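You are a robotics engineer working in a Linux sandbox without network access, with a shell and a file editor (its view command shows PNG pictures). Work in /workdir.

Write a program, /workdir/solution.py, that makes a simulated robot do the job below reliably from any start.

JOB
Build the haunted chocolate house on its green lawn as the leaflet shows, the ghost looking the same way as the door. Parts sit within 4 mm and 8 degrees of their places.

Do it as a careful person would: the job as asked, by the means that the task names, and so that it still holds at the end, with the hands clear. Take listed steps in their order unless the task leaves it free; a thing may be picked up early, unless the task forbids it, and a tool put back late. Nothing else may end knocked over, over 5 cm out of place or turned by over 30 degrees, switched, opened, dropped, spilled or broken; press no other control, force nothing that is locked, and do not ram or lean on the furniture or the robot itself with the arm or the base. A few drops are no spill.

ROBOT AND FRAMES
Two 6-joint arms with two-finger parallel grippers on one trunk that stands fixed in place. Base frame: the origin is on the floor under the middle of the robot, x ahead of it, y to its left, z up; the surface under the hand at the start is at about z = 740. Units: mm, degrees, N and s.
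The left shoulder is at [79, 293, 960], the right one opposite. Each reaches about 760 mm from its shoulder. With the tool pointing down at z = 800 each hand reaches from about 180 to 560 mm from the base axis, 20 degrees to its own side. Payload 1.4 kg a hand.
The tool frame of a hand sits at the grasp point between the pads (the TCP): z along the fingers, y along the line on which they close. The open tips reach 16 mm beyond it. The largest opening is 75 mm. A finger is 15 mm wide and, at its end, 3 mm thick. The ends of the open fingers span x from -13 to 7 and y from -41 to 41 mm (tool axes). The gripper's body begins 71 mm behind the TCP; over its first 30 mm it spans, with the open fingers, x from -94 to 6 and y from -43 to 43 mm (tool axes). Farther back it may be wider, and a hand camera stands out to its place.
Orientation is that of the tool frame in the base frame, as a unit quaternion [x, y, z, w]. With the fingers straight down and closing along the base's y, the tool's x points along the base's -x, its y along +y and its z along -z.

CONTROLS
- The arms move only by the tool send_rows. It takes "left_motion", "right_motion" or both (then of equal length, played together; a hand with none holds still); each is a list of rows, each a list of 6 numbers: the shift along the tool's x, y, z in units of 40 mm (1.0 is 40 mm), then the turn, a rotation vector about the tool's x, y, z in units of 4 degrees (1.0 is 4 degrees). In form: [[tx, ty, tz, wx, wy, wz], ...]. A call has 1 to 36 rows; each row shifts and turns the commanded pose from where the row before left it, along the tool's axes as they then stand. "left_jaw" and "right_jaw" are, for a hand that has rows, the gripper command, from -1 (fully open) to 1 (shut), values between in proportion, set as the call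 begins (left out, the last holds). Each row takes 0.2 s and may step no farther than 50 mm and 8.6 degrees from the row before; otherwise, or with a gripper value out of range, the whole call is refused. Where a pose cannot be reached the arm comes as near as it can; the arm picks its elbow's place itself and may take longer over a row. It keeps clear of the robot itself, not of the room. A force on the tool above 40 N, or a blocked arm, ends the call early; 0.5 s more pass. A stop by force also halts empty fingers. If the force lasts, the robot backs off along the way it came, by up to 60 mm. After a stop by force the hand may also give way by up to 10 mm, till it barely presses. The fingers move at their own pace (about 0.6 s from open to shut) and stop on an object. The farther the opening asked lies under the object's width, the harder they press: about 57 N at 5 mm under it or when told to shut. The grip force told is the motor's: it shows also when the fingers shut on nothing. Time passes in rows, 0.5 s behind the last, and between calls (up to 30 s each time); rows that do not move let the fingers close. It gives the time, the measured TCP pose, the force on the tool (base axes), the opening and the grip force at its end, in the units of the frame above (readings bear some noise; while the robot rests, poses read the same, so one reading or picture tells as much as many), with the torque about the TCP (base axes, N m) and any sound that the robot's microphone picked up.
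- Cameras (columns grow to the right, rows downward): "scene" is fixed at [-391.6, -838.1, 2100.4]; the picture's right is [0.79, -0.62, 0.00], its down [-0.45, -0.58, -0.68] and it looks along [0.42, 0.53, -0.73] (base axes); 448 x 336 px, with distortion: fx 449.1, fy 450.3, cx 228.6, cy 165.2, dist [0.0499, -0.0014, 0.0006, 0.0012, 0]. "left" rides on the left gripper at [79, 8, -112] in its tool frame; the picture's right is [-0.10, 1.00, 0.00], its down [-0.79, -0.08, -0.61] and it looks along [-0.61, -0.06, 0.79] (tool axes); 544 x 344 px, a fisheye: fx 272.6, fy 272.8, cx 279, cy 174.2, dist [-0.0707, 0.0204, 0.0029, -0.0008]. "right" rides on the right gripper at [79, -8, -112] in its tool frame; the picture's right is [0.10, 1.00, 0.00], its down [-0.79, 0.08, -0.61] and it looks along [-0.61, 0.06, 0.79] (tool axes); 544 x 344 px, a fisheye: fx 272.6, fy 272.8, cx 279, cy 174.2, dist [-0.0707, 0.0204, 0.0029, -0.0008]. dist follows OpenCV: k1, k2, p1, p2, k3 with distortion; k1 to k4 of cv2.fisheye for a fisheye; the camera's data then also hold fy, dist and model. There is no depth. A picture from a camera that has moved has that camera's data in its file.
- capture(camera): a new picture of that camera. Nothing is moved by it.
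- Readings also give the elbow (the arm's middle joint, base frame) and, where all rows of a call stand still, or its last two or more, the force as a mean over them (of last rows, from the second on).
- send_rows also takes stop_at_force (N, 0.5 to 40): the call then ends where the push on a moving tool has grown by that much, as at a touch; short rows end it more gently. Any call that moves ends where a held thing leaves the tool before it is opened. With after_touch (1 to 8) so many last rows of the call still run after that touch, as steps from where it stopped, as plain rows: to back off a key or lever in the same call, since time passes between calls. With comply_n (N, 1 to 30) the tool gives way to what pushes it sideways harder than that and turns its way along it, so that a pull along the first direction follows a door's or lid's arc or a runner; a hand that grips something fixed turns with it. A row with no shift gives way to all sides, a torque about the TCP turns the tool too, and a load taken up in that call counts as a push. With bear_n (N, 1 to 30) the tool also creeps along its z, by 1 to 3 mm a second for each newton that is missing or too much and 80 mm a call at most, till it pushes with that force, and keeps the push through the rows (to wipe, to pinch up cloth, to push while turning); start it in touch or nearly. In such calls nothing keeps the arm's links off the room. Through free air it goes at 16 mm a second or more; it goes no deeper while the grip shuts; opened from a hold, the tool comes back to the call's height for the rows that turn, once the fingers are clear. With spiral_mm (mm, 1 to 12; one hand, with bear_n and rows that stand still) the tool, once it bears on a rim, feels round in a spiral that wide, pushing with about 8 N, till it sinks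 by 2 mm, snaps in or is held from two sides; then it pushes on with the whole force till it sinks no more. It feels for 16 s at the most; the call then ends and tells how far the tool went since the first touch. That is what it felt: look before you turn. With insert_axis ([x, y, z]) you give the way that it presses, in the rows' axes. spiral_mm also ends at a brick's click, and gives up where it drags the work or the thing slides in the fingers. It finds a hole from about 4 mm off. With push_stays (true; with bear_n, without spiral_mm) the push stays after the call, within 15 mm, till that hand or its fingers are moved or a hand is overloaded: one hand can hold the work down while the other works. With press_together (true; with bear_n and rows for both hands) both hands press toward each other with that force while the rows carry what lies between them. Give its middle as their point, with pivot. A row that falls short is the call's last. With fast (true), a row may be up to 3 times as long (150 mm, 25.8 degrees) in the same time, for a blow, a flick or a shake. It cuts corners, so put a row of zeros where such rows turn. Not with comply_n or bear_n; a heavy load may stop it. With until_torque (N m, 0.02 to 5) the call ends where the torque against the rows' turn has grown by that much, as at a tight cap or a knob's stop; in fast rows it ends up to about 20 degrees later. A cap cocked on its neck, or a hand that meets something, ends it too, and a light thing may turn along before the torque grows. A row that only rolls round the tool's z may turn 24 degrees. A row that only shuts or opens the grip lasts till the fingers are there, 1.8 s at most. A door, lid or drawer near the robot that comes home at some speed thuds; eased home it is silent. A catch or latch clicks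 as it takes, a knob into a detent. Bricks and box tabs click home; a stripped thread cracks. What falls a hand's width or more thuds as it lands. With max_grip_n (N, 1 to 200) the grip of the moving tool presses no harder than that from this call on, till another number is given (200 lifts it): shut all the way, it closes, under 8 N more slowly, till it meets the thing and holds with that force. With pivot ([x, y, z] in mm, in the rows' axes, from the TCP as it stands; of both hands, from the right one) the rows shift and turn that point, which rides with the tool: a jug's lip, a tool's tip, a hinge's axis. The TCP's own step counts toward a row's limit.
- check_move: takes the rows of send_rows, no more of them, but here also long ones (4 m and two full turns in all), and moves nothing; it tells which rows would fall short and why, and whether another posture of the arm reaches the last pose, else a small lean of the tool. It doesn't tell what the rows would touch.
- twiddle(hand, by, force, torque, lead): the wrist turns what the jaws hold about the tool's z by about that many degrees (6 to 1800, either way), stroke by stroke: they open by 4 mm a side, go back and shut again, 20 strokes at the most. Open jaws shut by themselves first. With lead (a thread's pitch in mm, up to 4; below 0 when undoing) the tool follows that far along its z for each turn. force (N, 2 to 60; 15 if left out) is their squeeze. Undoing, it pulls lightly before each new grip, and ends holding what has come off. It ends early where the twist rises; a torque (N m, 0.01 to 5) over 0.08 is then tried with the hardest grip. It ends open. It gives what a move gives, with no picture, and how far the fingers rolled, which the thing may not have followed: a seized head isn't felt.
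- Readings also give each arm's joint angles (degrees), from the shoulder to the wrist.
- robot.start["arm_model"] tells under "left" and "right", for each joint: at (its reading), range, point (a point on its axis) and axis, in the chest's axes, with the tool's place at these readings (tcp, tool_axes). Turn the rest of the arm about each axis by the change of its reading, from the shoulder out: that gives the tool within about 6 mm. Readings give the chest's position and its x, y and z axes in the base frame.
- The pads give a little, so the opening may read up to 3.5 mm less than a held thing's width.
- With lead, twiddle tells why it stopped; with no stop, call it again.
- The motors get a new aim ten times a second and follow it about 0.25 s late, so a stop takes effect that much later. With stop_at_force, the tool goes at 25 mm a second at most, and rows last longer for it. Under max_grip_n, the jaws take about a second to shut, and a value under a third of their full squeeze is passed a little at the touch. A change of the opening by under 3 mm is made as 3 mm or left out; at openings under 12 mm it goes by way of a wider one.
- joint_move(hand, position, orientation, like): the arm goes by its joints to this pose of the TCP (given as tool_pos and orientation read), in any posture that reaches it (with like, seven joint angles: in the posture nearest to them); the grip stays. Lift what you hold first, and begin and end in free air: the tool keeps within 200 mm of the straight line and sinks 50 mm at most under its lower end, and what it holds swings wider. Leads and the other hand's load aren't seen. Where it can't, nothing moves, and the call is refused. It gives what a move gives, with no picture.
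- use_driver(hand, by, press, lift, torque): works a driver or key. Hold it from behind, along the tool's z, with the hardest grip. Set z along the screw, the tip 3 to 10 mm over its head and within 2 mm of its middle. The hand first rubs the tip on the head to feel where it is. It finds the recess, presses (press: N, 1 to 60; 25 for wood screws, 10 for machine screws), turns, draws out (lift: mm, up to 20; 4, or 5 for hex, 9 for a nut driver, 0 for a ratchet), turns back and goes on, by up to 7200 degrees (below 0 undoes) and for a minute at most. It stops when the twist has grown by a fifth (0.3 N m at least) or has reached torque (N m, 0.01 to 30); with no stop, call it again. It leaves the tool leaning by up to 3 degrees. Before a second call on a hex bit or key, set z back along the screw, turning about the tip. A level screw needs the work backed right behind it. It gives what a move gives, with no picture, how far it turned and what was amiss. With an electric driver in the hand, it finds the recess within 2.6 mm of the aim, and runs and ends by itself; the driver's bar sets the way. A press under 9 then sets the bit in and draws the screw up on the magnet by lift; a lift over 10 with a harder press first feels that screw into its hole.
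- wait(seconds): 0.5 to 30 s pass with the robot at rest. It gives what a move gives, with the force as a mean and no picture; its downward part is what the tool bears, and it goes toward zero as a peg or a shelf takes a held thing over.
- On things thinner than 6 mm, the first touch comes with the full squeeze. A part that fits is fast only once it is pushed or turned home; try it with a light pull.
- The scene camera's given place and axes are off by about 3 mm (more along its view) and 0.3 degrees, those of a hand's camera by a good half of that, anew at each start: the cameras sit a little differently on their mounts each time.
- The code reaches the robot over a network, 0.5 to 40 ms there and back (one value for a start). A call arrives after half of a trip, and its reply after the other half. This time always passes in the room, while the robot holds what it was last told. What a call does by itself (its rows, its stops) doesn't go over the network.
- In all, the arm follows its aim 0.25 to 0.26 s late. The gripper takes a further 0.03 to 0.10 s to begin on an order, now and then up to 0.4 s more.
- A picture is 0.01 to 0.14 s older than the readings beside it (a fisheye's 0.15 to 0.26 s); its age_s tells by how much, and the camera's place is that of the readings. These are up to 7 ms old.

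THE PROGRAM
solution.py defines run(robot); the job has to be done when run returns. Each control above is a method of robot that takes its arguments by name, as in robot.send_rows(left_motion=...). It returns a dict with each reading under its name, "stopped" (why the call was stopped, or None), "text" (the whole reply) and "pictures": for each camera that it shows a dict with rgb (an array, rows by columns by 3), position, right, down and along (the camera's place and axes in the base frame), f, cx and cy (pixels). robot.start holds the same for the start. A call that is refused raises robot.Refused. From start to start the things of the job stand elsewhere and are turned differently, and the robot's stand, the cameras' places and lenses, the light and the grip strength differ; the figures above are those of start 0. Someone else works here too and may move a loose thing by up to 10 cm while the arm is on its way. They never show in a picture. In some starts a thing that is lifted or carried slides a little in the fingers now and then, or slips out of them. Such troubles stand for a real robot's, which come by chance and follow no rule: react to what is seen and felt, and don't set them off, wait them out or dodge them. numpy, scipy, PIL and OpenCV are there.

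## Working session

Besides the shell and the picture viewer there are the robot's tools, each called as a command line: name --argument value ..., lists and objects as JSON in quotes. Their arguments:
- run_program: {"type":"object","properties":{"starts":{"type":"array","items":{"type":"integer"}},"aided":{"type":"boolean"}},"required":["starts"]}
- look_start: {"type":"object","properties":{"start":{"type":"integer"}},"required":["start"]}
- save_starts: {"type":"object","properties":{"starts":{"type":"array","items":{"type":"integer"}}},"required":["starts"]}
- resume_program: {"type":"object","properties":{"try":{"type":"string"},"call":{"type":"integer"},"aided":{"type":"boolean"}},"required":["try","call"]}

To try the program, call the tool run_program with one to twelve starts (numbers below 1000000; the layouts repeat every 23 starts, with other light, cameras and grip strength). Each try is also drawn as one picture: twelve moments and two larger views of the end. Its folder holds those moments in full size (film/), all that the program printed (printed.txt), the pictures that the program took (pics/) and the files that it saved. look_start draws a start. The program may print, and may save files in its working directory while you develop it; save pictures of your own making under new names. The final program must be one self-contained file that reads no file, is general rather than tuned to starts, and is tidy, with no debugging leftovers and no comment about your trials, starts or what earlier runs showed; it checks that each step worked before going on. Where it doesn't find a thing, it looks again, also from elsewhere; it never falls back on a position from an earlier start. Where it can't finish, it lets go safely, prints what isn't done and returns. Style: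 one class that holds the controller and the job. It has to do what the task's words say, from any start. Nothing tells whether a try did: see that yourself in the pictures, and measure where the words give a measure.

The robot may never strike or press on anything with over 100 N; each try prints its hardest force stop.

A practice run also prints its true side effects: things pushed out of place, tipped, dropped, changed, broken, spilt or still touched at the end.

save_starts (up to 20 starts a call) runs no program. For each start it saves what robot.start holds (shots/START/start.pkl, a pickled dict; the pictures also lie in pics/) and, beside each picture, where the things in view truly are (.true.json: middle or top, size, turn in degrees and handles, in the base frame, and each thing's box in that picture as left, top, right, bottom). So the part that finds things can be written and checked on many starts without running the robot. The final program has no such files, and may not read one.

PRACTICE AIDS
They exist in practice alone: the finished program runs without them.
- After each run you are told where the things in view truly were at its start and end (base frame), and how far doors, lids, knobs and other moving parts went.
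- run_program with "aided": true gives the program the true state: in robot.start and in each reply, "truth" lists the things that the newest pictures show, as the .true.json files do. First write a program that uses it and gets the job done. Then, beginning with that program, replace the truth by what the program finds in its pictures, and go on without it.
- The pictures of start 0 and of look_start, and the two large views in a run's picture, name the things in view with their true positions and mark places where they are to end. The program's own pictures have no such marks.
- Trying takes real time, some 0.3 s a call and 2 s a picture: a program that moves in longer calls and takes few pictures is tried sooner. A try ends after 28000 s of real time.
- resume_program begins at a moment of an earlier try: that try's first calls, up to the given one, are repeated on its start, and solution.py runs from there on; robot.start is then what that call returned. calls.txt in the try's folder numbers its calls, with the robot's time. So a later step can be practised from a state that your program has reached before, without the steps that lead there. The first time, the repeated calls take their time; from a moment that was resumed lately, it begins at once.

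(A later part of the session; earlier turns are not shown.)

```bash
cd /workdir && for s in 17 19 21 22; do ./ev.sh 021_start$s | grep -v -E 'watch from|inspected|PLACED (side|moon|door)' | sed -E 's/cost /c/' | cut -c1-80 ; done
```

```text
== 021_start17
[26 36] EDGE 285
[26 36] DRAG lawn [564.7 106.7 175. ] -> [524.7 66.7 -85. ] 12
[26 36] TAKE lawn left lean -40 [46. 25.8 25.3] c6.5
[49 77] DRAGGED True [531.4 63.7 740.1 0. 0.1 -86.7] False
[49 77] TAKE side wall left lean -16 [0. 0. 54.] c3.5
[120 151] TAKE side wall left lean -32 [0. 0. 54.] c4.4
the side wall did not go in
the side wall did not go in
the side wall did not go in
[555 577] DRAG block [487.9 353. -86. ] -> [447.9 333. -66. ] 3
[555 577] TAKE block left lean 0 [-2.3 -24. 27.2] c4.7
the block is not where it was
[559 589] DRAG block [485.8 309.9 -85.6] -> [445.8 329.9 -65.6] 3
[559 589] TAKE block left lean 0 [-2.3 -24. 27.2] c4.7
[587 617] DRAGGED True [451.2 325.4 740.2 -0. 0. -67.6] False
[587 617] TAKE moon gable left lean 56 [0. 0. 88.] c6.6
the moon gable did not go in
[724 755] TAKE door gable left lean -16 [0. 0. 88.] c3.8
[758 804] DRAG block [450.7 325.5 -67.9] -> [490.7 345.5 -87.9] 3
[758 804] TAKE block left lean 0 [-2.3 -24. 27.2] c4.7
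[778 829] DRAGGED True [490.5 345.2 740. -0. 0. -86.8] False
[778 829] TAKE roof right lean -56 [0. 0. 81.] c6.1
[821 880] PLACED roof [2.6 -2.6 2. 0.5 0.8 -1.3] False
[821 880] TAKE roof left lean -32 [0. 0. 81.] c4.0
[856 922] PLACED roof [-1.4 0.8 0.6 0.1 -1.4 0.7] True
[856 922] TAKE tower right lean -32 [0. 0. 100.] c3.9
[910 987] PLACED tower [0.3 -0.1 0.6 0.6 0.2 -0.2] True
[910 987] TAKE spire right lean -32 [0. 0. 22.] c4.6
the spire is not where it was
[923 1003] TAKE spire right lean -32 [0. 0. 22.] c4.7
[976 1062] PLACED spire [-0. 0. -0.7 -0.7 -0.5 0.3] True
[976 1062] TAKE tombstone left lean -40 [0. 0. 36.] c5.2
[1056 1152] PLACED tombstone [0.1 -0. -0.2 -0.2 0.2 -0.1] True
[1056 1152] TAKE tombstone left lean 8 [0. 0. 38.] c4.4
[1094 1205] PLACED tombstone [-0. 0.1 0.2 -0.8 -0.2 -0.1] True
[1094 1205] TAKE pumpkin right lean -32 [0. 0. 31.] c5.8
[1123 1238] TAKE pumpkin right lean -32 [0. 0. 31.] c5.8
[1168 1294] PLACED pumpkin [-0.1 0.1 0.2 -0.6 -0.1 0.4] True
[1168 1294] TAKE ghost right lean 0 [0. 0. 33.] c3.7
[1225 1364] PLACED ghost [-0.1 -0.2 0.9 0.3 -0.3 2.3] True
== 021_start19
[26 38] EDGE 234
[26 38] TAKE side wall left lean 0 [0. 0. 54.] c3.2
[101 125] TAKE side wall left lean -16 [0. 0. 54.] c3.7
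[135 175] TAKE moon gable left lean -16 [0. 0. 88.] c3.9
[190 239] TAKE door gable left lean 0 [0. 0. 88.] c3.6
[228 288] TAKE roof right lean -32 [0. 0. 81.] c4.1
[267 336] PLACED roof [3.8 1.4 2.2 0.8 1.2 -0.9] False
[267 336] TAKE roof left lean -16 [0. 0. 81.] c3.4
[298 377] PLACED roof [-0.3 -0.1 1.8 0.3 -2. 1. ] True
[298 377] TAKE tower right lean -16 [0. 0. 100.] c3.4
[340 436] PLACED tower [0. -0.1 0. -0.2 -0.2 0.7] True
[340 436] TAKE spire left lean -24 [0. 0. 22.] c4.2
[378 492] PLACED spire [-0.3 -0.2 -0.5 1. 0.3 -0. ] True
[378 492] TAKE tombstone left lean -40 [0. 0. 36.] c5.9
[420 555] PLACED tombstone [0.1 -0. 0.2 0.2 0.2 -0.1] True
[420 555] TAKE tombstone left lean -24 [0. 0. 38.] c4.8
[471 625] PLACED tombstone [0.1 -0.1 0.1 -1. -0.1 -0.2] True
[471 625] TAKE pumpkin left lean 16 [0. 0. 31.] c5.1
[515 689] STOP t: 689.0
left_tool_pos: [399.9, 1.9, 813]
left_orientation: [0.939, 0.306, 0.156, -0.029]
left_contact_force: [-0.4, 0.0, -0]
left_wrist_torque: [-0.01, 0.03, -0.01]
left_finger_gap: 63.1
left_grip_force: 0.0
left_joint angles: [53.2, 45.0, 0.0, 85.9, 46.3, 108.0, -91]
left_elbow: [183.9, 135.2, 1146]
left hand out of reach, approached as far as the arm can: row 5 (row 5: the arm 
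the arm was stopped
[515 689] TAKE ghost right lean -8 [0. 0. 33.] c3.6
[516 690] STOP t: 690.6
left_tool_pos: [399.9, 1.8, 813]
left_orientation: [0.939, 0.306, 0.156, -0.029]
left_contact_force: [0.2, -0.3, -0]
left_wrist_torque: [-0.01, 0.0, -0.01]
left_finger_gap: 63.1
left_grip_force: 0.0
left_joint angles: [53.2, 45.0, 0.0, 85.9, 46.3, 108.0, -91]
left_elbow: [183.9, 135.2, 1146]
left hand out of reach, approached as far as the arm can: row 2 (row 2: the arm 
the arm was stopped
[516 690] TAKE ghost right lean -8 [0. 0. 33.] c3.6
[517 692] STOP t: 692.2
left_tool_pos: [400.0, 1.6, 814]
left_orientation: [0.939, 0.307, 0.156, -0.028]
left_contact_force: [-1.3, 0.7, -0]
left_wrist_torque: [-0.03, -0.02, 0]
left_finger_gap: 63.1
left_grip_force: 0.0
left_joint angles: [53.2, 44.9, 0.0, 85.8, 46.5, 108.0, -91]
left_elbow: [183.9, 135.2, 1146]
left hand out of reach, approached as far as the arm can: row 2 (row 2: the arm 
the arm was stopped
[517 692] TAKE ghost right lean -8 [0. 0. 33.] c3.6
[518 693] STOP t: 693.8
left_tool_pos: [400.4, 1.5, 815]
left_orientation: [0.939, 0.307, 0.156, -0.028]
left_contact_force: [-0.8, 0.3, 0]
left_wrist_torque: [0.01, -0.01, -0.01]
left_finger_gap: 63.1
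left_grip_force: 0.1
left_joint angles: [53.1, 44.9, 0.0, 85.8, 46.5, 108.0, -91]
left_elbow: [183.9, 135.2, 1146]
left hand out of reach, approached as far as the arm can: row 2 (row 2: the arm 
the arm was stopped
[518 693] TAKE ghost right lean -8 [0. 0. 33.] c3.6
[519 695] STOP t: 695.4
left_tool_pos: [400.4, 1.5, 815]
left_orientation: [0.939, 0.306, 0.157, -0.027]
left_contact_force: [-0.3, 1.1, -0]
left_wrist_torque: [-0.02, 0.01, 0.01]
left_finger_gap: 63.1
left_grip_force: 0.1
left_joint angles: [53.1, 44.9, 0.0, 85.8, 46.5, 108.0, -91]
left_elbow: [183.9, 135.2, 1146]
left hand out of reach, approached as far as the arm can: row 2 (row 2: the arm 
the arm was stopped
[519 695] TAKE ghost right lean -8 [0. 0. 33.] c3.6
[520 697] STOP t: 697.0
left_tool_pos: [400.4, 1.4, 815]
left_orientation: [0.939, 0.306, 0.157, -0.027]
left_contact_force: [0.5, -0.2, -0]
left_wrist_torque: [0.0, -0.03, -0.03]
left_finger_gap: 63.1
left_grip_force: 0.0
left_joint angles: [53.1, 44.9, 0.0, 85.8, 46.5, 108.0, -91]
left_elbow: [183.9, 135.2, 1146]
left hand out of reach, approached as far as the arm can: row 2 (row 2: the arm 
the arm was stopped
[520 697] TAKE ghost right lean -8 [0. 0. 33.] c3.6
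[521 698] STOP t: 698.5
left_tool_pos: [400.5, 1.4, 815]
left_orientation: [0.939, 0.306, 0.157, -0.027]
left_contact_force: [-0.1, 0.5, -0]
left_wrist_torque: [0.0, -0.03, 0.03]
left_finger_gap: 63.1
left_grip_force: 0.1
left_joint angles: [53.1, 44.9, 0.0, 85.8, 46.5, 108.0, -91]
left_elbow: [183.9, 135.2, 1146]
left hand out of reach, approached as far as the arm can: row 2 (row 2: the arm 
the arm was stopped
[521 698] TAKE ghost right lean -8 [0. 0. 33.] c3.6
[522 700] STOP t: 700.0
left_tool_pos: [400.5, 1.4, 815]
left_orientation: [0.939, 0.306, 0.157, -0.027]
left_contact_force: [0.2, -0.5, -0]
left_wrist_torque: [-0.05, -0.04, 0.03]
left_finger_gap: 63.1
left_grip_force: 0.0
left_joint angles: [53.1, 44.9, 0.0, 85.8, 46.5, 108.0, -91]
left_elbow: [183.9, 135.2, 1146]
left hand out of reach, approached as far as the arm can: row 2 (row 2: the arm 
the arm was stopped
[522 700] TAKE ghost right lean -8 [0. 0. 33.] c3.6
[523 701] STOP t: 701.6
left_tool_pos: [400.5, 1.3, 815]
left_orientation: [0.939, 0.306, 0.157, -0.027]
left_contact_force: [0.1, -0.7, -1]
left_wrist_torque: [-0.02, 0.01, -0.02]
left_finger_gap: 63.1
left_grip_force: 0.0
left_joint angles: [53.1, 44.9, 0.0, 85.8, 46.5, 108.0, -91]
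left_elbow: [183.9, 135.2, 1146]
left hand out of reach, approached as far as the arm can: row 2 (row 2: the arm 
the arm was stopped
[523 701] TAKE ghost right lean -8 [0. 0. 33.] c3.6
[524 703] STOP t: 703.2
left_tool_pos: [400.5, 1.5, 815]
left_orientation: [0.939, 0.306, 0.157, -0.027]
left_contact_force: [-0.7, 0.1, -0]
left_wrist_torque: [-0.01, -0.03, 0.04]
left_finger_gap: 63.1
left_grip_force: 0.1
left_joint angles: [53.1, 44.9, 0.0, 85.8, 46.5, 108.0, -91]
left_elbow: [183.9, 135.2, 1146]
left hand out of reach, approached as far as the arm can: row 2 (row 2: the arm 
the arm was stopped
[524 703] TAKE ghost right lean -8 [0. 0. 33.] c3.6
[525 704] STOP t: 704.8
left_tool_pos: [400.5, 1.5, 815]
left_orientation: [0.939, 0.306, 0.157, -0.027]
left_contact_force: [1.0, -1.4, -0]
left_wrist_torque: [-0.01, 0.02, 0]
left_finger_gap: 63.1
left_grip_force: 0.1
left_joint angles: [53.1, 44.8, 0.0, 85.7, 46.5, 108.0, -91]
left_elbow: [183.9, 135.2, 1146]
left hand out of reach, approached as far as the arm can: row 2 (row 2: the arm 
the arm was stopped
[525 704] TAKE ghost right lean -8 [0. 0. 33.] c3.6
[526 706] STOP t: 706.4
left_tool_pos: [400.5, 1.5, 815]
left_orientation: [0.939, 0.307, 0.156, -0.027]
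left_contact_force: [-0.1, 0.6, -0]
left_wrist_torque: [0.0, -0.02, 0.01]
left_finger_gap: 63.1
left_grip_force: 0.0
left_joint angles: [53.1, 44.8, 0.0, 85.7, 46.5, 108.0, -91]
left_elbow: [183.9, 135.2, 1146]
left hand out of reach, approached as far as the arm can: row 2 (row 2: the arm 
the arm was stopped
[526 706] TAKE ghost right lean -8 [0. 0. 33.] c3.6
[527 708] STOP t: 708.0
left_tool_pos: [400.5, 1.5, 815]
left_orientation: [0.939, 0.307, 0.156, -0.027]
left_contact_force: [0.5, -0.2, -0]
left_wrist_torque: [-0.02, -0.02, 0.02]
left_finger_gap: 63.1
left_grip_force: 0.1
left_joint angles: [53.1, 44.8, 0.0, 85.7, 46.5, 108.0, -91]
left_elbow: [183.9, 135.2, 1146]
left hand out of reach, approached as far as the arm can: row 2 (row 2: the arm 
the arm was stopped
Not done: ghost
[528 708] STOP t: 708.9
left_tool_pos: [400.5, 1.5, 815]
left_orientation: [0.939, 0.307, 0.156, -0.027]
left_contact_force: [-1.0, -1.4, 0]
left_wrist_torque: [-0.01, 0.01, -0.01]
left_finger_gap: 63.1
left_grip_force: 0.1
left_joint angles: [53.1, 44.8, 0.0, 85.7, 46.5, 108.0, -91]
left_elbow: [183.9, 135.2, 1146]
left hand out of reach, approached as far as the arm can: row 2 (row 2: the arm 
Traceback (most recent call last):
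 File "solution.py", line 1970, in run
 main(b)
 ~~~~^^^
 File "solution.py", line 1957, in main
 b.build()
 ~~~~~~~^^
 File "solution.py", line 1793, in build
 self.park(arm)
 ~~~~~~~~~^^^^^
 File "solution.py", line 1372, in park
 self.travel(arm, PARKED, alone=False)
 ~~~~~~~~~~~^^^^^^^^^^^^^^^^^^^^^^^^^^
 File "solution.py", line 1366, in travel
 self.leave(arm)
 ~~~~~~~~~~^^^^^
 File "solution.py", line 1359, in leave
 self.play(arm, self.straight(arm, tool, raised, 0.25) + self.straight(arm, rais
 ~~~~~~~~~^^^^^^^^^^^^^^^^^^^^^^^^^^^^^^^^^^^^^^^^^^^^^^^^^^^^^^^^^^^^^^^^^^^^^^
 File "solution.py", line 1862, in play
 lag = super().play(arm, postures, gap, pressing, **options)
 File "solution.py", line 1300, in play
 raise RuntimeError('the arm was stopped')
RuntimeError: the arm was stopped

== 021_start21
[26 37] EDGE 330
[26 37] DRAG lawn [544.8 169.6 -3.6] -> [504.8 169.6 -3.6] 3
[26 37] TAKE lawn left lean -32 [78.8 -12.2 26.1] c4.2
the fingers missed the lawn
[37 59] DRAG lawn [544.3 169.4 -3.5] -> [504.3 169.4 -3.5] 3
[37 59] TAKE lawn left lean -40 [81.8 -72. 25.3] c5.0
the fingers missed the lawn
[49 72] DRAG lawn [545. 169.2 -3.4] -> [505. 209.2 -3.4] 3
[49 72] TAKE lawn left lean -8 [-57. -39.5 25.4] c5.3
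[66 94] DRAGGED True [510.9 204.4 739.7 -0.1 0. -4.8] False
[66 94] TAKE side wall left lean 0 [0. 0. 54.] c3.2
[103 143] TAKE side wall left lean 0 [0. 0. 54.] c3.7
[137 192] DRAG block [512.2 409. -85.9] -> [452.2 469. -15.9] 8
[137 192] TAKE block left lean 0 [-2.3 -24. 27.2] c4.8
[154 225] DRAGGED True [459.9 470.3 740.1 0. 0. -18.1] False
[154 225] TAKE moon gable left lean -16 [0. 0. 88.] c3.8
[187 267] TAKE door gable left lean -16 [0. 0. 88.] c3.6
[225 317] DRAG block [459.7 468.9 -18.1] -> [519.7 408.9 -88.1] 8
[225 317] TAKE block left lean 0 [-2.3 -24. 27.2] c4.9
[242 346] DRAGGED True [519.2 411.8 740. -0. 0. -86.9] False
[242 346] TAKE roof left lean -56 [0. 0. 87.] c6.9
the lawn is not where it was
the lawn is not where it was
the lawn is not where it was
[345 492] PLACED roof [-0.3 0.7 1.2 -0.3 0. -0.1] True
[345 492] TAKE tower right lean -8 [0. 0. 100.] c3.1
[371 525] TAKE tower left lean -24 [0. 0. 100.] c4.0
[421 585] PLACED tower [0. -0. -0.2 1.3 0.2 -1.1] True
[421 585] TAKE spire left lean -40 [0. 0. 22.] c5.1
[467 644] PLACED spire [-0.2 0.1 -0.7 -1.9 -0.2 -0. ] True
[467 644] TAKE tombstone left lean 16 [0. 0. 36.] c4.6
[505 703] PLACED tombstone [-0.3 0.1 0.6 1.4 -0.2 0. ] True
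[505 703] TAKE tombstone left lean 0 [0. 0. 36.] c4.7
[570 793] PLACED tombstone [0.3 -0.4 1. 0.6 0.3 -0.1] True
[570 793] TAKE pumpkin right lean -48 [0. 0. 31.] c6.4
the pumpkin is not where it was
[584 813] TAKE pumpkin right lean -48 [0. 0. 31.] c6.0
the pumpkin is not where it was
[597 828] TAKE pumpkin right lean -48 [0. 0. 31.] c6.1
the pumpkin is not where it was
[610 842] TAKE pumpkin right lean -48 [0. 0. 31.] c6.1
the pumpkin did not go in
[789 1025] PLACED pumpkin [-0. -0.2 0.6 1. 0. -0.3] True
[789 1025] TAKE ghost right lean -24 [0. 0. 33.] c3.6
[818 1060] TAKE ghost left lean -24 [0. 0. 33.] c4.6
the lawn is not where it was
the lawn is not where it was
the lawn is not where it was
the lawn is not where it was
[957 1285] PLACED ghost [-0.2 -0.2 0.9 1.6 0.1 -0.5] True
== 021_start22
[26 37] EDGE 189
[26 37] DRAG lawn [475.9 74. 107.9] -> [395.9 114. 147.9] 5
[26 37] TAKE lawn left lean 0 [86.6 -11.4 25.2] c3.3
[42 68] DRAGGED True [412.3 107.5 740.2 0. 0. 143.8] False
[42 68] TAKE side wall left lean 0 [0. 0. 54.] c3.2
[75 116] TAKE side wall left lean 0 [0. 0. 54.] c3.4
[134 188] TAKE moon gable left lean -16 [0. 0. 88.] c3.6
[176 241] TAKE door gable left lean -16 [0. 0. 88.] c3.6
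[210 288] TAKE roof right lean -24 [0. 0. 81.] c3.6
[253 335] PLACED roof [1.4 -2.1 1.4 -0.1 1.1 0.1] False
[253 335] TAKE roof left lean 0 [0. 0. 81.] c3.3
[284 376] PLACED roof [-2.1 2.7 1.5 0.4 0.1 0.1] False
[284 376] TAKE roof left lean 0 [0. 0. 81.] c3.3
[319 416] PLACED roof [-0.4 0.7 0.7 0.3 0.1 -0.4] True
[319 416] TAKE tower right lean -16 [0. 0. 100.] c3.4
[386 498] PLACED tower [0.1 -0.1 0.6 0.5 0.4 -0.4] True
[390 507] TAKE spire left lean -8 [0. 0. 22.] c4.0
[424 555] PLACED spire [0.2 -0.1 -0.4 -0.1 0.2 0. ] True
[428 563] TAKE tombstone left lean 16 [0. 0. 36.] c4.0
[488 638] PLACED tombstone [0. -0.2 0.7 0.6 0.2 0.1] True
[488 638] TAKE tombstone left lean 0 [0. 0. 36.] c4.7
[635 799] PLACED tombstone [0.2 -0. -0.3 -0.1 0.5 -0.2] True
[635 799] TAKE pumpkin left lean 0 [0. 0. 31.] c5.7
[684 866] PLACED pumpkin [0.1 0.1 -0.2 -0.6 0.2 0.1] True
[684 866] TAKE ghost left lean 0 [0. 0. 33.] c3.4
[728 923] PLACED ghost [-0.1 -0.2 1.3 0.7 0.1 3.8] True
```

```bash
cd /workdir && python3 - <<'E'
from ed import F
F('dev').sub("s.say('STOP', s.reply.get('text', '')[:400])","s.say('STOP', arm.hand, s.reply[arm.hand + '_contact_force'], s.reply[arm.hand + '_joint angles'], str(s.reply.get('stopped'))[:200])")
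import pickle
log=pickle.load(open('runs/021_start19/calls.pkl','rb'))
for c in log:
    if c[0] in (515,516): print(c[3]['stopped'], c[3]['right_tool_pos'], c[3]['right_elbow'],c[3]['right_joint angles'], len(c[2].get('left_motion')))
E
sed -i 's/| uniq -c/| grep -v -E "^(left|right)[_ ]" | uniq -c/' ev.sh; for s in 12 20 13; do ./ev.sh 021_start$s | grep -v -E 'watch from|inspected|PLACED (side|moon|door|roof)|TAKE roof' | sed -E 's/cost /c/' | cut -c1-80 | head -24; done
```

```text
None [453.4, -139.6, 905.6] [223.1, -262.9, 1179.0] [12.8, 34.0, 0.0, 79.3, 66.4, 51.6, -92.3] 7
None [453.4, -139.6, 905.5] [223.1, -262.9, 1179.0] [12.8, 34.0, 0.0, 79.3, 66.4, 51.6, -92.3] 7
== 021_start12
[26 38] EDGE 186
[26 38] DRAG lawn [431.6 213.1 95.5] -> [351.6 173.1 175.5] 9
[26 38] TAKE lawn left lean 0 [112. -45.7 25.2] c3.9
[43 75] DRAGGED True [378.1 171.2 740. 0. -0.1 169.3] False
[43 75] TAKE side wall left lean -8 [0. 0. 54.] c3.1
[92 138] TAKE side wall left lean 0 [0. 0. 54.] c3.5
[130 201] TAKE moon gable left lean -16 [0. 0. 88.] c4.1
the moon gable did not go in
[314 410] STOP t: 410.0
ri
the arm was stopped
     10 there is no place for the moon gable
Not done: moon gable, door gable, roof, tower, spire, tombstone, tombstone, pump
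== 021_start20
[26 37] EDGE 189
[26 37] DRAG lawn [450.2 66.8 -7.6] -> [410.2 66.8 -27.6] 3
[26 37] TAKE lawn left lean -24 [78.9 -12.1 26.1] c3.8
the fingers missed the lawn
[37 58] DRAG lawn [449.2 65.5 -7.6] -> [409.2 65.5 -27.6] 3
[37 58] TAKE lawn left lean -8 [46. 35. 25.4] c5.2
[54 82] DRAGGED True [415.4 62.6 740.2 -0. 0. -24.6] False
[54 82] TAKE side wall left lean 0 [0. 0. 54.] c3.1
[116 146] TAKE side wall left lean 0 [0. 0. 54.] c3.5
[162 201] TAKE moon gable left lean -16 [0. 0. 88.] c3.7
[196 248] TAKE door gable left lean -16 [0. 0. 88.] c3.6
the roof is not where it was
[357 449] TAKE tower right lean -32 [0. 0. 100.] c4.0
[369 464] STOP t: 464.7
rig
the arm was stopped
the tower slipped out
[395 507] TAKE tower left lean -16 [0. 0. 100.] c3.4
the tower is not where it was
the tower is not to be seen
[476 638] TAKE tower left lean -16 [0. 0. 100.] c3.4
the tower is not where it was
the tower is not to be seen
== 021_start13
[26 38] EDGE 327
[26 38] DRAG lawn [561.8 255.5 -177. ] -> [481.8 215.5 -177. ] 5
[26 38] TAKE lawn left lean 0 [86.6 -11.4 25.2] c3.3
[37 64] STOP t: 64.6
rig
the arm was stopped
[42 69] TAKE side wall left lean -24 [0. 0. 54.] c3.8
[61 88] STOP t: 88.9
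the arm was stopped
[61 88] TAKE side wall left lean -24 [0. 0. 54.] c3.8
[98 136] TAKE side wall left lean -16 [0. 0. 54.] c3.8
[136 190] TAKE moon gable left lean -56 [0. 0. 88.] c6.4
[186 254] TAKE door gable left lean -40 [0. 0. 88.] c4.7
Not done: roof, tower, spire, tombstone, tombstone, pumpkin, ghost
```

```bash
cd /workdir && cat > st.py <<'E'
# all calls that stopped or fell short
import pickle,sys,glob
for run in sorted(glob.glob('runs/'+sys.argv[1]+'*')):
    log=pickle.load(open(run+'/calls.pkl','rb'));seen=set()
    for c in log:
        t=c[3].get('text','')
        if c[1]=='send_rows' and (c[3].get('stopped') or 'out of reach' in t or 'thud' in t or 'sound' in t.lower()):
            h='left' if 'left_motion' in c[2] else 'right'
            l=' '.join(x for x in t.split('\n') if not x.startswith(('left_','right_','t:','chest')))
            if l[-60:] in seen: continue
            seen.add(l[-60:]);print(run[5:],c[0],h,len(c[2][h+'_motion']),c[3][h+'_tool_pos'],[round(v) for v in c[3][h+'_joint angles']],l[:330])
E
python3 st.py 021
```

```text
021_start12 106 right 23 [119.3, 79.1, 973.6] [91, 14, 0, 92, 60, 126, 74] right hand out of reach, approached as far as the arm can: row 21 (row 21: the arm would meet the robot's body; short by 8.0 mm and 1.0 degrees) right joints allow a turn about the tool's z of: [40.0, 0.0]
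021_start12 314 left 13 [399.3, 97.5, 833.9] [44, 34, 0, 155, -86, 126, 10] left joints allow a turn about the tool's z of: [70.0, -20.0] stops so far: 1, the hardest at 42 N stopped in row 13 (left hand): the force on the tool passed its limit at 42 N (the readings are from after the stop); the commanded pose is now the measured one
021_start13 61 left 6 [497.8, 490.5, 827.5] [-21, 44, 0, 78, 44, 108, 52] left joints allow a turn about the tool's z of: [180.0, -60.0] stops so far: 1, the hardest at 44 N stopped in row 6 (left hand): the force on the tool passed its limit at 44 N (the readings are from after the stop); the commanded pose is now the measured one
021_start19 515 left 7 [399.9, 1.9, 813.1] [53, 45, 0, 86, 46, 108, -91] left hand out of reach, approached as far as the arm can: row 5 (row 5: the arm would meet the other arm; short by 9.0 mm and 0.0 degrees) left joints allow a turn about the tool's z of: [20.0, 0.0]
021_start20 369 right 17 [383.3, -319.5, 918.2] [4, 5, 0, 114, 46, 116, 56] right joints allow a turn about the tool's z of: [60.0, -180.0] stopped in row 4 (right hand): the held thing left the tool; the commanded pose is now the measured one
```

```bash
cd /workdir && cat > mv.py <<'E'
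# when did placed things truly move on the lawn (aided runs)
import pickle,sys,numpy as np
for run in sys.argv[1:]:
    print('==',run);log=pickle.load(open(f'runs/{run}/calls.pkl','rb'));last={};lawn=None;out=[]
    for c in log:
        T=c[3].get('truth') or []
        if c[1]!='capture': continue
        L=[t for t in T if 'lawn' in t['name']]
        if not L: continue
        lawn=L[0];a=np.radians(lawn['yaw']);R=np.array([[np.cos(a),np.sin(a)],[-np.sin(a),np.cos(a)]])
        if 'lawn' not in last or np.abs(np.array([*lawn['centre'][:2],lawn['yaw']])-last['lawn']).max()>3:
            last['lawn']=np.array([*lawn['centre'][:2],lawn['yaw']]);out.append('%d:LAWN%s'%(c[0],last['lawn'].round().astype(int)))
        for t in T:
            if t['name'] in ('purple roof','moon gable','door gable'):
                p=np.r_[R@(np.array(t['centre'][:2])-lawn['centre'][:2]),t['centre'][2]]
                if abs(p[0]+25)<25 and abs(p[1]-22)<70 and p[2]<(857 if 'roof' in t['name'] else 807):
                    if t['name'] not in last or np.abs(p-last[t['name']]).max()>2:
                        last[t['name']]=p;out.append('%d:%s(%.0f %.0f %.0f)'%(c[0],t['name'].replace('purple ','')[:4],*p))
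    print(' '.join(out))
E
python3 mv.py 021_start17 021_start19 021_start21 021_start22; python3 -c "
import pickle
log=pickle.load(open('runs/021_start17/calls.pkl','rb'))
print([c[3]['truth'][0] for c in log if c[1]=='capture'][5])"
```

```text
== 021_start17
4:LAWN[563 106 175] 49:LAWN[532  64 -87] 718:moon(-24 63 805) 752:door(-24 -19 805) 814:roof(-25 23 856) 821:roof(-25 27 852) 845:roof(-24 20 856) 856:roof(-24 21 852) 1046:moon(-24 71 805) 1046:roof(-24 37 852)
== 021_start19
4:LAWN[455  56 -84] 184:moon(-26 63 805) 222:door(-25 -19 805) 256:roof(-24 23 856) 267:roof(-26 22 852) 291:roof(-27 23 855) 298:roof(-26 23 852) 410:moon(-26 71 805) 410:roof(-25 39 852)
== 021_start21
4:LAWN[544 170  -3] 53:LAWN[548 169  -3] 66:LAWN[511 203  -4] 181:moon(-24 62 805) 219:door(-26 -19 805) 273:roof(-27 23 854) 341:roof(-25 22 852) 670:roof(-25 25 852) 785:moon(-24 69 805) 785:roof(-24 31 852)
== 021_start22
4:LAWN[476  77 108] 42:LAWN[412 110 144] 170:moon(-25 63 806) 204:door(-25 -18 805) 234:roof(-26 24 855) 253:roof(-25 20 852) 277:roof(-24 22 855) 284:roof(-24 22 852) 308:roof(-24 23 855) 319:roof(-25 23 852)
{'name': 'chocolate lawn', 'centre': [563.0, 106.0, 748.0], 'size': [280.0, 200.0, 16.0], 'yaw': 175.0, 'tilt': 0, 'foot_top_z': [740.0, 756.0]}
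```

```bash
cd /workdir && cat lg.sh; awk -F'[][ ]' '$2>=398 && $2<=420' runs/021_start19/log.txt | sed -E 's/ +/ /g; s/\[ /[/g' | cut -c1-150
```

```text
#!/bin/bash
# condensed log
for r in "$@"; do echo "== $r"; awk '/play . (2[89]|3[0-9]) / && ins {print; next} /INSERT|SET DOWN/{ins=1} /PLACED/{ins=0} /to seat/{if(ins)print; next} /  play |  look |in hand|seek|INSERT|SET DOWN|   truth/{next} {print}' runs/$r/log.txt | uniq | cut -c1-150; done
[398 526.9] look r lawn:94/195 side:83/12 door:20/5 roof:79/56 towe:88/26 spir:77/13 pump:84/25 2.7s
[398 526.9] in hand [0. -0.2 -0.3 -0.2 2.1 0.1] to seat [3.2 -0.9 17.2 -0. -10.7 0.1]
[399 526.9] look l lawn:93/339 tomb:87/39 tomb:100/18 door:47/62 roof:35/46 towe:97/39 spir:100/18 pump:50/32 2.1s
[399 526.9] in hand [1.6 -0.2 -0.1 -0.2 -4.2 0.1] to seat [4.7 2.6 16.3 6.2 -10.6 0.6]
[400 529.4] play l 6 gap 28.4 lag [0.3 0.5 -0.2] [0.2 -0.3 -0.3] F [-0.5, 0.9, 0.0] 
[402 530.4] look r lawn:94/195 side:92/12 door:20/5 roof:81/57 towe:88/26 spir:85/13 pump:84/25 3.3s
[402 530.4] in hand [1.6 -0.2 -0.1 -0.2 -4.2 0.1] to seat [1.6 0.5 16.1 0.4 -11.4 0.2]
[403 530.4] look l lawn:93/367 tomb:81/36 tomb:94/18 door:50/68 roof:48/42 towe:100/37 spir:100/19 pump:75/12 2.6s
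[403 530.4] in hand [1.6 -0.3 -0.3 -0.2 -4.1 0.1] to seat [2.2 0.3 16.4 0.3 -11.4 0.1]
[404 534.4] play l 13 gap 28.4 lag [0.8 0.4 -0.4] [0.2 -0. -0.2] F [0.2, -0.4, 0.6] 
[406 535.4] look r lawn:94/194 side:92/12 door:20/5 roof:64/47 towe:88/26 spir:77/13 pump:76/25 3.7s
[406 535.4] in hand [1.6 -0.3 -0.3 -0.2 -4.1 0.1] to seat [2. 0.2 7.9 0. -11.4 0.2]
[407 535.4] look l lawn:95/357 tomb:66/29 tomb:100/18 door:51/69 roof:44/36 towe:100/35 spir:100/18 pump:60/25 1.9s
[407 535.4] in hand [1.2 -0.3 -0.6 -0.2 -3.8 0.1] to seat [1.1 1.7 8.2 -0.1 -11.5 0.2]
[408 539.2] play l 13 gap 28.4 lag [1.7 -0.4 1.3] [0.3 -0.5 -0.2] F [-3.1, 1.5, 6.1] 
[410 540.2] look r lawn:94/193 side:83/12 door:0/5 roof:34/50 towe:81/26 spir:92/13 pump:84/25 4.4s
[410 540.2] in hand [1.2 -0.3 -0.6 -0.2 -3.9 0.1] to seat [1. 1.2 -1.7 0.5 -0.3 0. ]
[411 540.2] look l lawn:94/360 tomb:71/21 tomb:100/18 door:49/61 roof:8/13 towe:84/25 spir:100/5 pump:54/46 2.7s
[411 540.2] in hand [1. -0.3 -0.5 -0.2 -3.7 0.1] to seat [0.7 2.6 -0.6 0.4 -0.4 -0. ]
[412 541.7] play l 1 gap 28.4 lag [0.7 0.4 0.5] [0. -0.1 0. ] F [-1.9, 0.0, 3.5] 
[413 543.0] play l 1 gap 36.4 lag [0.8 0.2 0.6] [0. -0.2 0. ] F [0.0, 0.2, 0.9] 
[414 545.0] play l 7 gap 36.4 lag [1.2 0.1 -1.6] [0.5 -0.2 -0. ] F [0.1, 0.3, -0.6] 
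[416 546.0] look r lawn:96/196 tomb:100/7 side:92/12 door:20/5 roof:32/57 towe:85/26 spir:85/13 pump:84/25 2.6s
[417 551.5] play l 23 gap 36.4 lag [-1. 0.5 -1.4] [-0.2 0.2 0.2] F [0.6, 1.3, 0.4] 
[418 554.7] play r 13 gap 75.0 lag [-1.1 -1.3 0.4] [-0.1 -0.1 -0.2] F [-1.2, -0.4, 0.3] 
[420 555.7] look r lawn:76/277 tomb:100/25 side:100/4 door:52/67 roof:46/84 towe:56/39 spir:74/43 pump:96/28 3.3s
[420 555.7] inspected tomb:100/25
[420 555.7] PLACED tombstone [0.1 -0. 0.2 0.2 0.2 -0.1] True
[420 555.7] truth tombstone [-52.5 -59.8 28. ] 1.0 [746.0, 790.0]
[420 555.7] TAKE tombstone left lean -24 [0. 0. 38.] w 8 gap 32.0 cost 4.8
```

```bash
cd /workdir && cat > a.py <<'E'
from lk import *
for n in (403,407,411):
    b,arm=load('021_start19',n);arm=b.arms['left']
    tool=b.place(arm.tool);roof=b.things[-5]
    pts=apply(tool,HAND[:,:3]+HAND[:,4:]*[0,arm.gap/2,0]);d=distances([(roof.shape,b.place(roof))],pts)-HAND[:,3]
    k=np.argsort(d)[:3];print(n,roof.kind,d[k],HAND[k,:4],apply(np.linalg.inv(b.place(roof)),pts[k]))
    fr=arm.base.pose@np.array(arm_frames('left',arm.joints+arm.offsets))
    print(arm.joints,[apply(np.linalg.inv(b.place(roof)),f[:3,3])[0] for f in fr[3:6]])
ims=[picture('021_start19',n)[1]['rgb'][:,:,::-1] for n in (402,410,403,411)]
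cv2.imwrite('/tmp/m.png',np.vstack([np.hstack(ims[:2]),np.hstack(ims[2:])]))
E
python3 a.py
```

```text
403 roof [10.9 11.4 11.6] [[-18.4   4.6  -0.9   0. ]
 [-21.8   5.2  -6.5   0. ]
 [-50.  -17.  -45.    0. ]] [[55.9 66.9 -0.7]
 [57.8 67.4  5.6]
 [18.2 67.6 62.7]]
[ 33.6  17.7 136.3 -12.6 105.2  38.3] [array([ 95.5, 173.4, 205.5]), array([ 68.2, 140.5, 145.2]), array([ 68.2, 140.5, 145.2])]
407 roof [11.1 11.1 11.1] [[-59.3 -18.6 -50.1   0. ]
 [-50.  -11.3 -45.    0. ]
 [-50.  -11.3 -45.    0. ]] [[18.1 62.6 64.1]
 [23.2 67.1 53.2]
 [23.2 67.1 53.2]]
[ 33.4  19.5 136.4 -14.3 105.   38.2] [array([ 94.9, 172.5, 197.6]), array([ 67.8, 139.6, 137.1]), array([ 67.8, 139.6, 137.1])]
411 roof [3.1 4.8 4.9] [[-73.3 -20.9 -57.8   0. ]
 [-64.  -11.3 -52.7   0. ]
 [-64.  -19.3 -52.7   0. ]] [[-5.2 56.4 65. ]
 [ 4.2 60.8 55.2]
 [-3.8 60.9 55.3]]
[ 38.5  24.7 128.6  -4.7 114.8  37.9] [array([ 55.4, 166.5, 195.9]), array([ 30.9, 141.5, 130.8]), array([ 30.9, 141.5, 130.8])]
```

View /tmp/m.png

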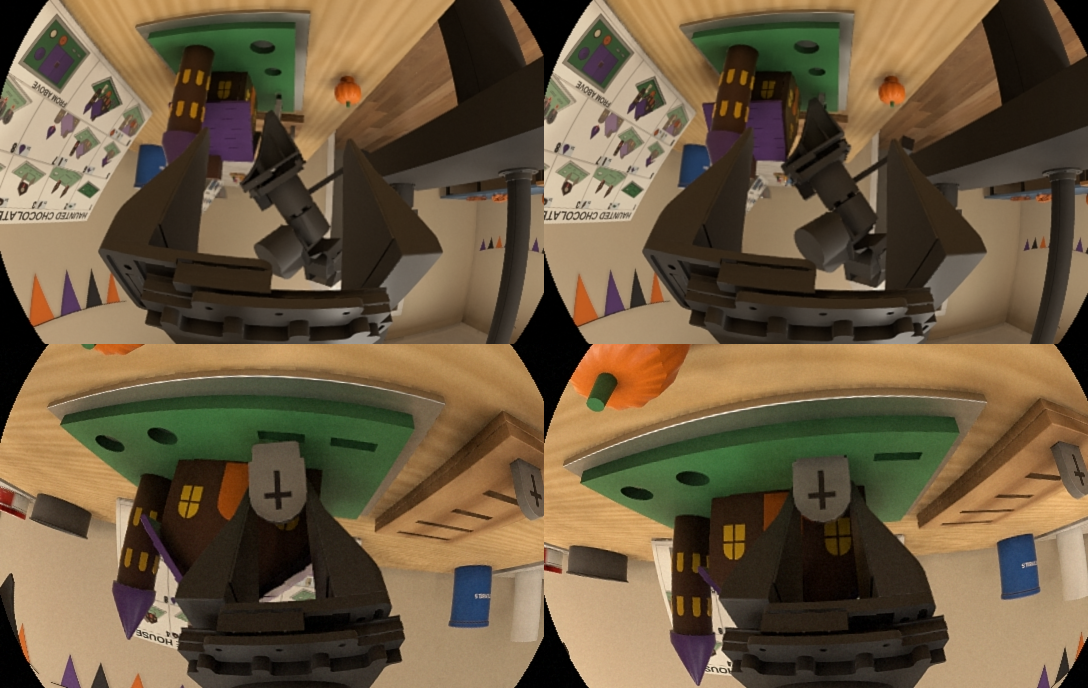

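```bash
cd /workdir && cat > a.py <<'E'
from lk import *
ims=[]
for run,n,box_ in (('021_start19',406,(170,60,340,230)),('021_start19',410,(170,60,340,230))):
    b,cam=load(run,n);arm=b.arms['left'];pic=picture(run,n)[1]
    k=4;im=cv2.resize((255*(pic['rgb'][:,:,::-1]/255.)**.6).astype(np.uint8),None,fx=k,fy=k,interpolation=cv2.INTER_CUBIC)
    C=np.linalg.inv(b.place(cam.camera))
    for shape,pose,col in ((dark(gripper_bodies(arm.gap)),b.place(arm.tool),(0,255,255)),(b.things[-5].shape,b.place(b.things[-5]),(0,255,0))):
        for e in shape.edges:
            p=(to_pixels(pic,apply(C@pose,np.linspace(e[0],e[1],5)))+.5)*k-.5
            cv2.polylines(im,[p.astype(np.int32)],False,col,1,cv2.LINE_AA)
    ims.append(im[box_[1]*k:box_[3]*k,box_[0]*k:box_[2]*k])
cv2.imwrite('/tmp/m.png',np.hstack(ims))
E
python3 a.py
```

```text
(no output)
```

View /tmp/m.png

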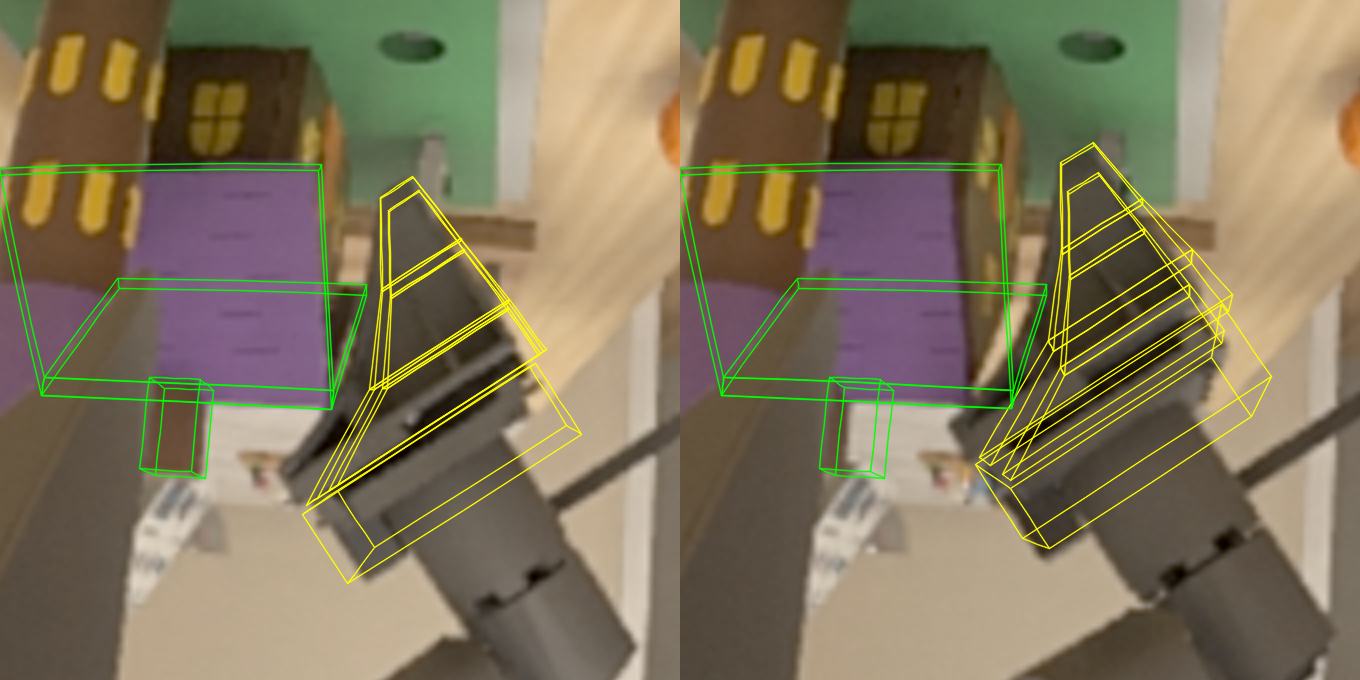

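```bash
cd /workdir && cat > carve.py <<'E'
from lk import *
import re
items=[]
for run in sorted(glob.glob('runs/021_*')):
    run=run[5:];log=pickle.load(open(f'runs/{run}/calls.pkl','rb'));caps=[c for c in log if c[1]=='capture']
    files=sorted(glob.glob(f'runs/{run}/pics/*.png'));files=files[len(files)-len(caps):];prev=None
    for k,c in enumerate(caps[:-1]):
        n=c[0]
        if caps[k+1][0]!=n+1 or caps[k+1][2]['camera']==c[2]['camera']: continue
        b=Dev.__new__(Dev);b.robot=Record(n=0);b.resume(f'runs/{run}/ck{n+1:03d}_look.pkl')
        cam=b.arms[c[2]['camera']];arm=b.arms[OTHER[cam.hand]]
        if not arm.held or arm.held.support<.7 or arm.held.shown<25: continue
        key=(arm.held.number,cam.joints.round().tobytes())
        if key==prev: continue
        prev=key
        d=json.load(open(files[k][:-4]+'.json'));rgb=np.array(Image.open(files[k]).convert('RGB'))
        items.append((run,n,arm.hand,arm.gap,between(b.place(cam.camera),b.place(arm.tool)),d,rgb))
pickle.dump(items,open('/tmp/carve.pkl','wb'));print(len(items))
E
python3 carve.py; cat > a.py <<'E'
from lk import *
items=pickle.load(open('/tmp/carve.pkl','rb'))
sel=[]
for it in items:
    eye=np.linalg.inv(it[4])[:3,3]-[-45,0,-50];sel.append((abs(unit(eye)[1])-length(eye)/3000,it))
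sel.sort(key=lambda e:-e[0]);ims=[]
xs=np.arange(-125,125,.5);zs=np.arange(-215,35,.5)
for sc,it in sel[:6]:
    run,n,hand,gap,T,d,rgb=it;eye=np.linalg.inv(T)[:3,3]
    P=np.stack([*np.meshgrid(xs,zs)],-1);P=np.stack([P[...,0],np.full(P.shape[:2],np.sign(eye[1])*(gap/2+3)),P[...,1]],-1)
    im=sample((255*(rgb[:,:,::-1]/255.)**.55).astype(np.uint8),to_pixels(d,apply(T,P)))
    for x in range(-120,121,20): im[::4,int((x+125)*2)]=(255,255,0)
    for z in range(-200,31,20): im[int((z+215)*2),::4]=(255,255,0)
    for body in gripper_bodies(gap):
        h=cv2.convexHull(((body[:,[0,2]]+[125,215])*2).astype(np.int32));cv2.polylines(im,[h],True,(0,255,255),1)
    cv2.putText(im,'%s %d %s %.0f %s'%(run[4:],n,hand[0],gap,eye.round()),(5,15),0,.5,(0,0,255),1);ims.append(im)
cv2.imwrite('/tmp/m.png',np.vstack([np.hstack(ims[:3]),np.hstack(ims[3:])]))
E
python3 a.py
```

```text
198
```

View /tmp/m.png

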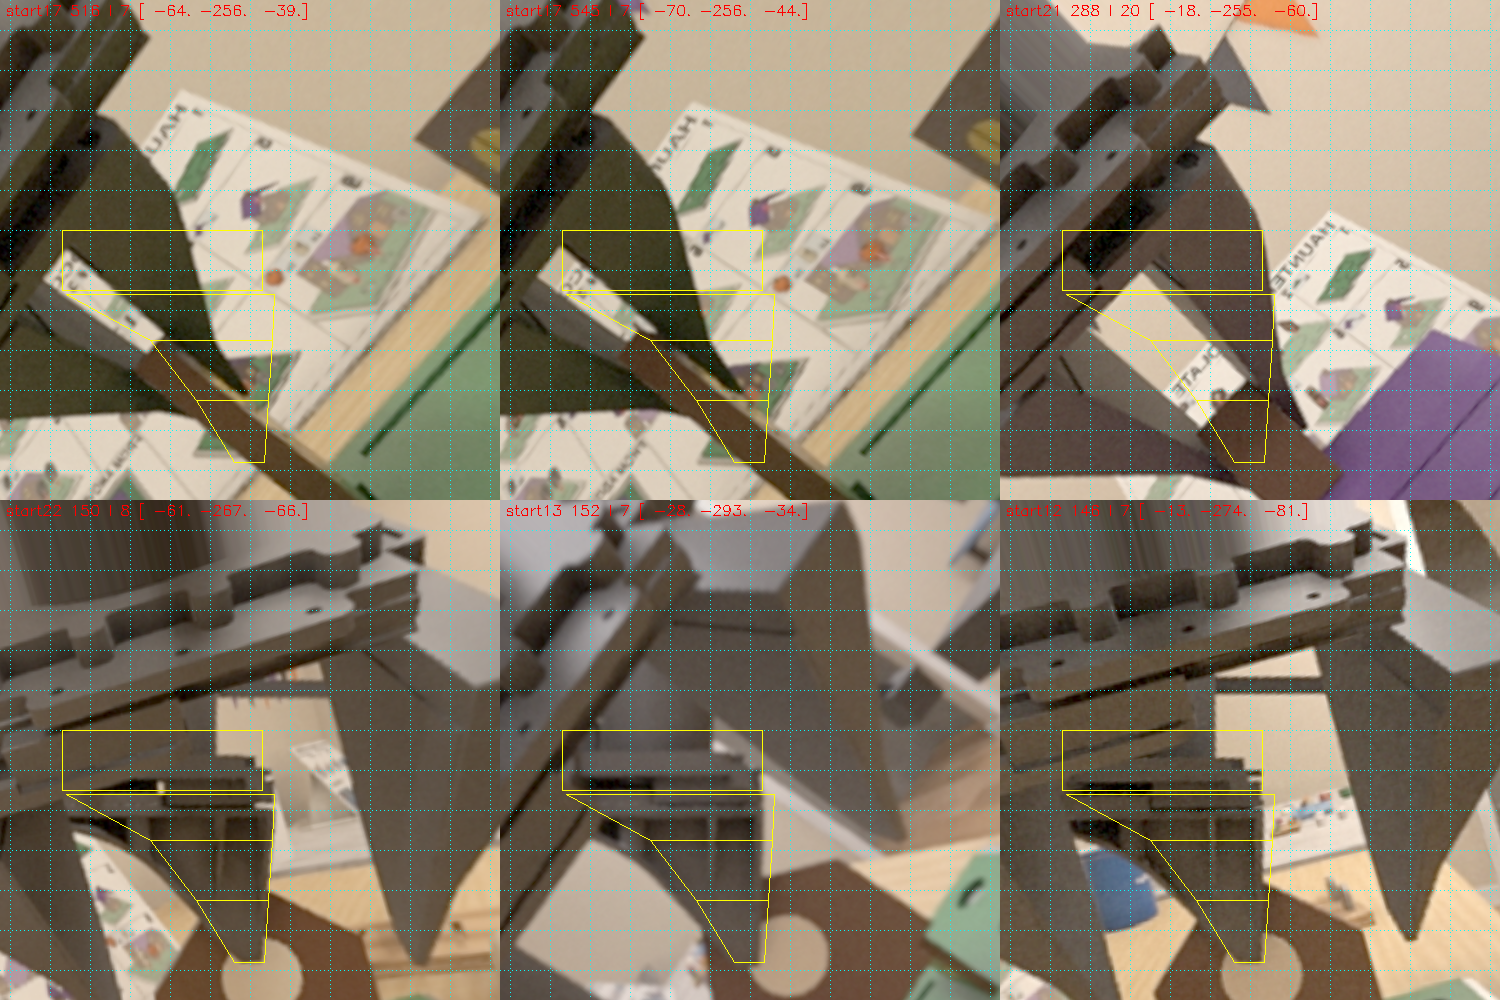

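```bash
cd /workdir && ls runs/021_start17/pics | wc -l; ls runs/021_start17/pics | head -8 | tr '\n' ' '; ls runs/021_start17/pics | tail -4| tr '\n' ' '; grep -c capture runs/021_start17/calls.txt;  ls runs/021_start12/pics | wc -l; grep -c capture runs/021_start12/calls.txt; du -sh runs; df -h . | tail -1
```

```text
1004
000_left.json 000_left.png 000_right.json 000_right.png 000_scene.json 000_scene.png 005_right.json 005_right.png 998_left.json 998_left.png 999_right.json 999_right.png 499
262
128
7.7G	runs
/dev/vda        252G  9.3G   72G  12% /
```

```bash
cd /workdir && grep capture runs/021_start17/calls.txt | head -3; ls runs/021_start17/pics/*.png | sort -V | sed -n '4,6p;500,502p' | tr '\n' ' '; grep capture runs/021_start17/calls.txt | tail -2
```

```text
4 6.3 s capture
7 9.6 s capture
10 13.3 s capture
runs/021_start17/pics/005_right.png runs/021_start17/pics/008_right.png runs/021_start17/pics/012_right.png runs/021_start17/pics/1277_right.png runs/021_start17/pics/1282_left.png runs/021_start17/pics/1286_right.png 1221 1355.2 s capture
1225 1364.4 s capture
```

```bash
cd /workdir && sed -i "s#files=sorted(f for f in glob.glob(f'runs/{run}/pics/\*.png'))#files=pics(run)#; s#^def picture(run,n):#def pics(run): return sorted(glob.glob(f'runs/{run}/pics/*.png'),key=lambda f:int(os.path.basename(f).split('_')[0]))\ndef picture(run,n):#" lk.py && sed -i "s#files=sorted(glob.glob(f'runs/{run}/pics/\*.png'))#files=pics(run)#" carve.py && sed -i "s#s.robot.n = int(os.path.basename(path)\[2:5\])#s.robot.n = int(os.path.basename(path)[2:].split('_')[0])#" src/dev.py && python3 carve.py && cat > a.py <<'E'
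from lk import *
items=pickle.load(open('/tmp/carve.pkl','rb'))
sel=[it for it in items if it[2]=='left' and it[3]<9];print(len(sel))
xs=np.arange(-115,115,2.);ys=np.arange(-70,71,2.);zs=np.arange(-215,30,2.)
G=np.stack(np.meshgrid(xs,ys,zs,indexing='ij'),-1).reshape(-1,3);free=np.zeros(len(G));cnt=np.zeros(len(G))
for run,n,hand,gap,T,d,rgb in sel:
    px=to_pixels(d,apply(T,G)).reshape(-1,len(zs),2);f=rgb.astype(np.float32)
    sh=shades(cv2.GaussianBlur(f,(0,0),.6));mount=pickle.load(open('shots/19/start.pkl','rb'))
    # gripper colour from the own finger
    ref=np.median(sh[250:330,200:340].reshape(-1,3),0);top=np.percentile(sh[60:280,100:440,0],97)
    bright=((sh[...,0]>top-.55)|(np.abs(sh[...,1]-ref[1])>.25)|(np.abs(sh[...,2]-ref[2])>.35)).astype(np.float32)
    v=sample(bright,px).ravel();ok=Builder.framed(Record(rgb=rgb,lens=d),px).ravel()
    free+=v*ok;cnt+=ok
F=(free/(cnt+.1)).reshape(len(xs),len(ys),len(zs));np.save('/tmp/F.npy',F)
def show(A,h,v,k=6):
    im=cv2.cvtColor(cv2.resize((A.T.clip(0,.4)*600).astype(np.uint8),None,fx=k,fy=k,interpolation=cv2.INTER_LINEAR),cv2.COLOR_GRAY2BGR)
    for x in range(-100,101,20):
        if h[0]<x<h[-1]: im[::4,int((x-h[0]+1)*k/2)]=(255,200,0) if x else (0,0,255)
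    for z in range(-200,31,20): im[int((z-v[0]+1)*k/2),::4]=(255,200,0) if z else (0,0,255)
    return im
a=show(F.min(1),xs,zs);c=show(F[xs<20].min(0),ys,zs)
for body in gripper_bodies(7.2):
    for im,ax,o in ((a,0,xs[0]),(c,1,ys[0])):
        cv2.polylines(im,[cv2.convexHull(((body[:,[ax,2]]-[o-1,zs[0]-1])*3).astype(np.int32))],True,(0,255,255),1)
cv2.imwrite('/tmp/m.png',np.hstack([a,c]))
E
python3 a.py
```

```text
198
86
```

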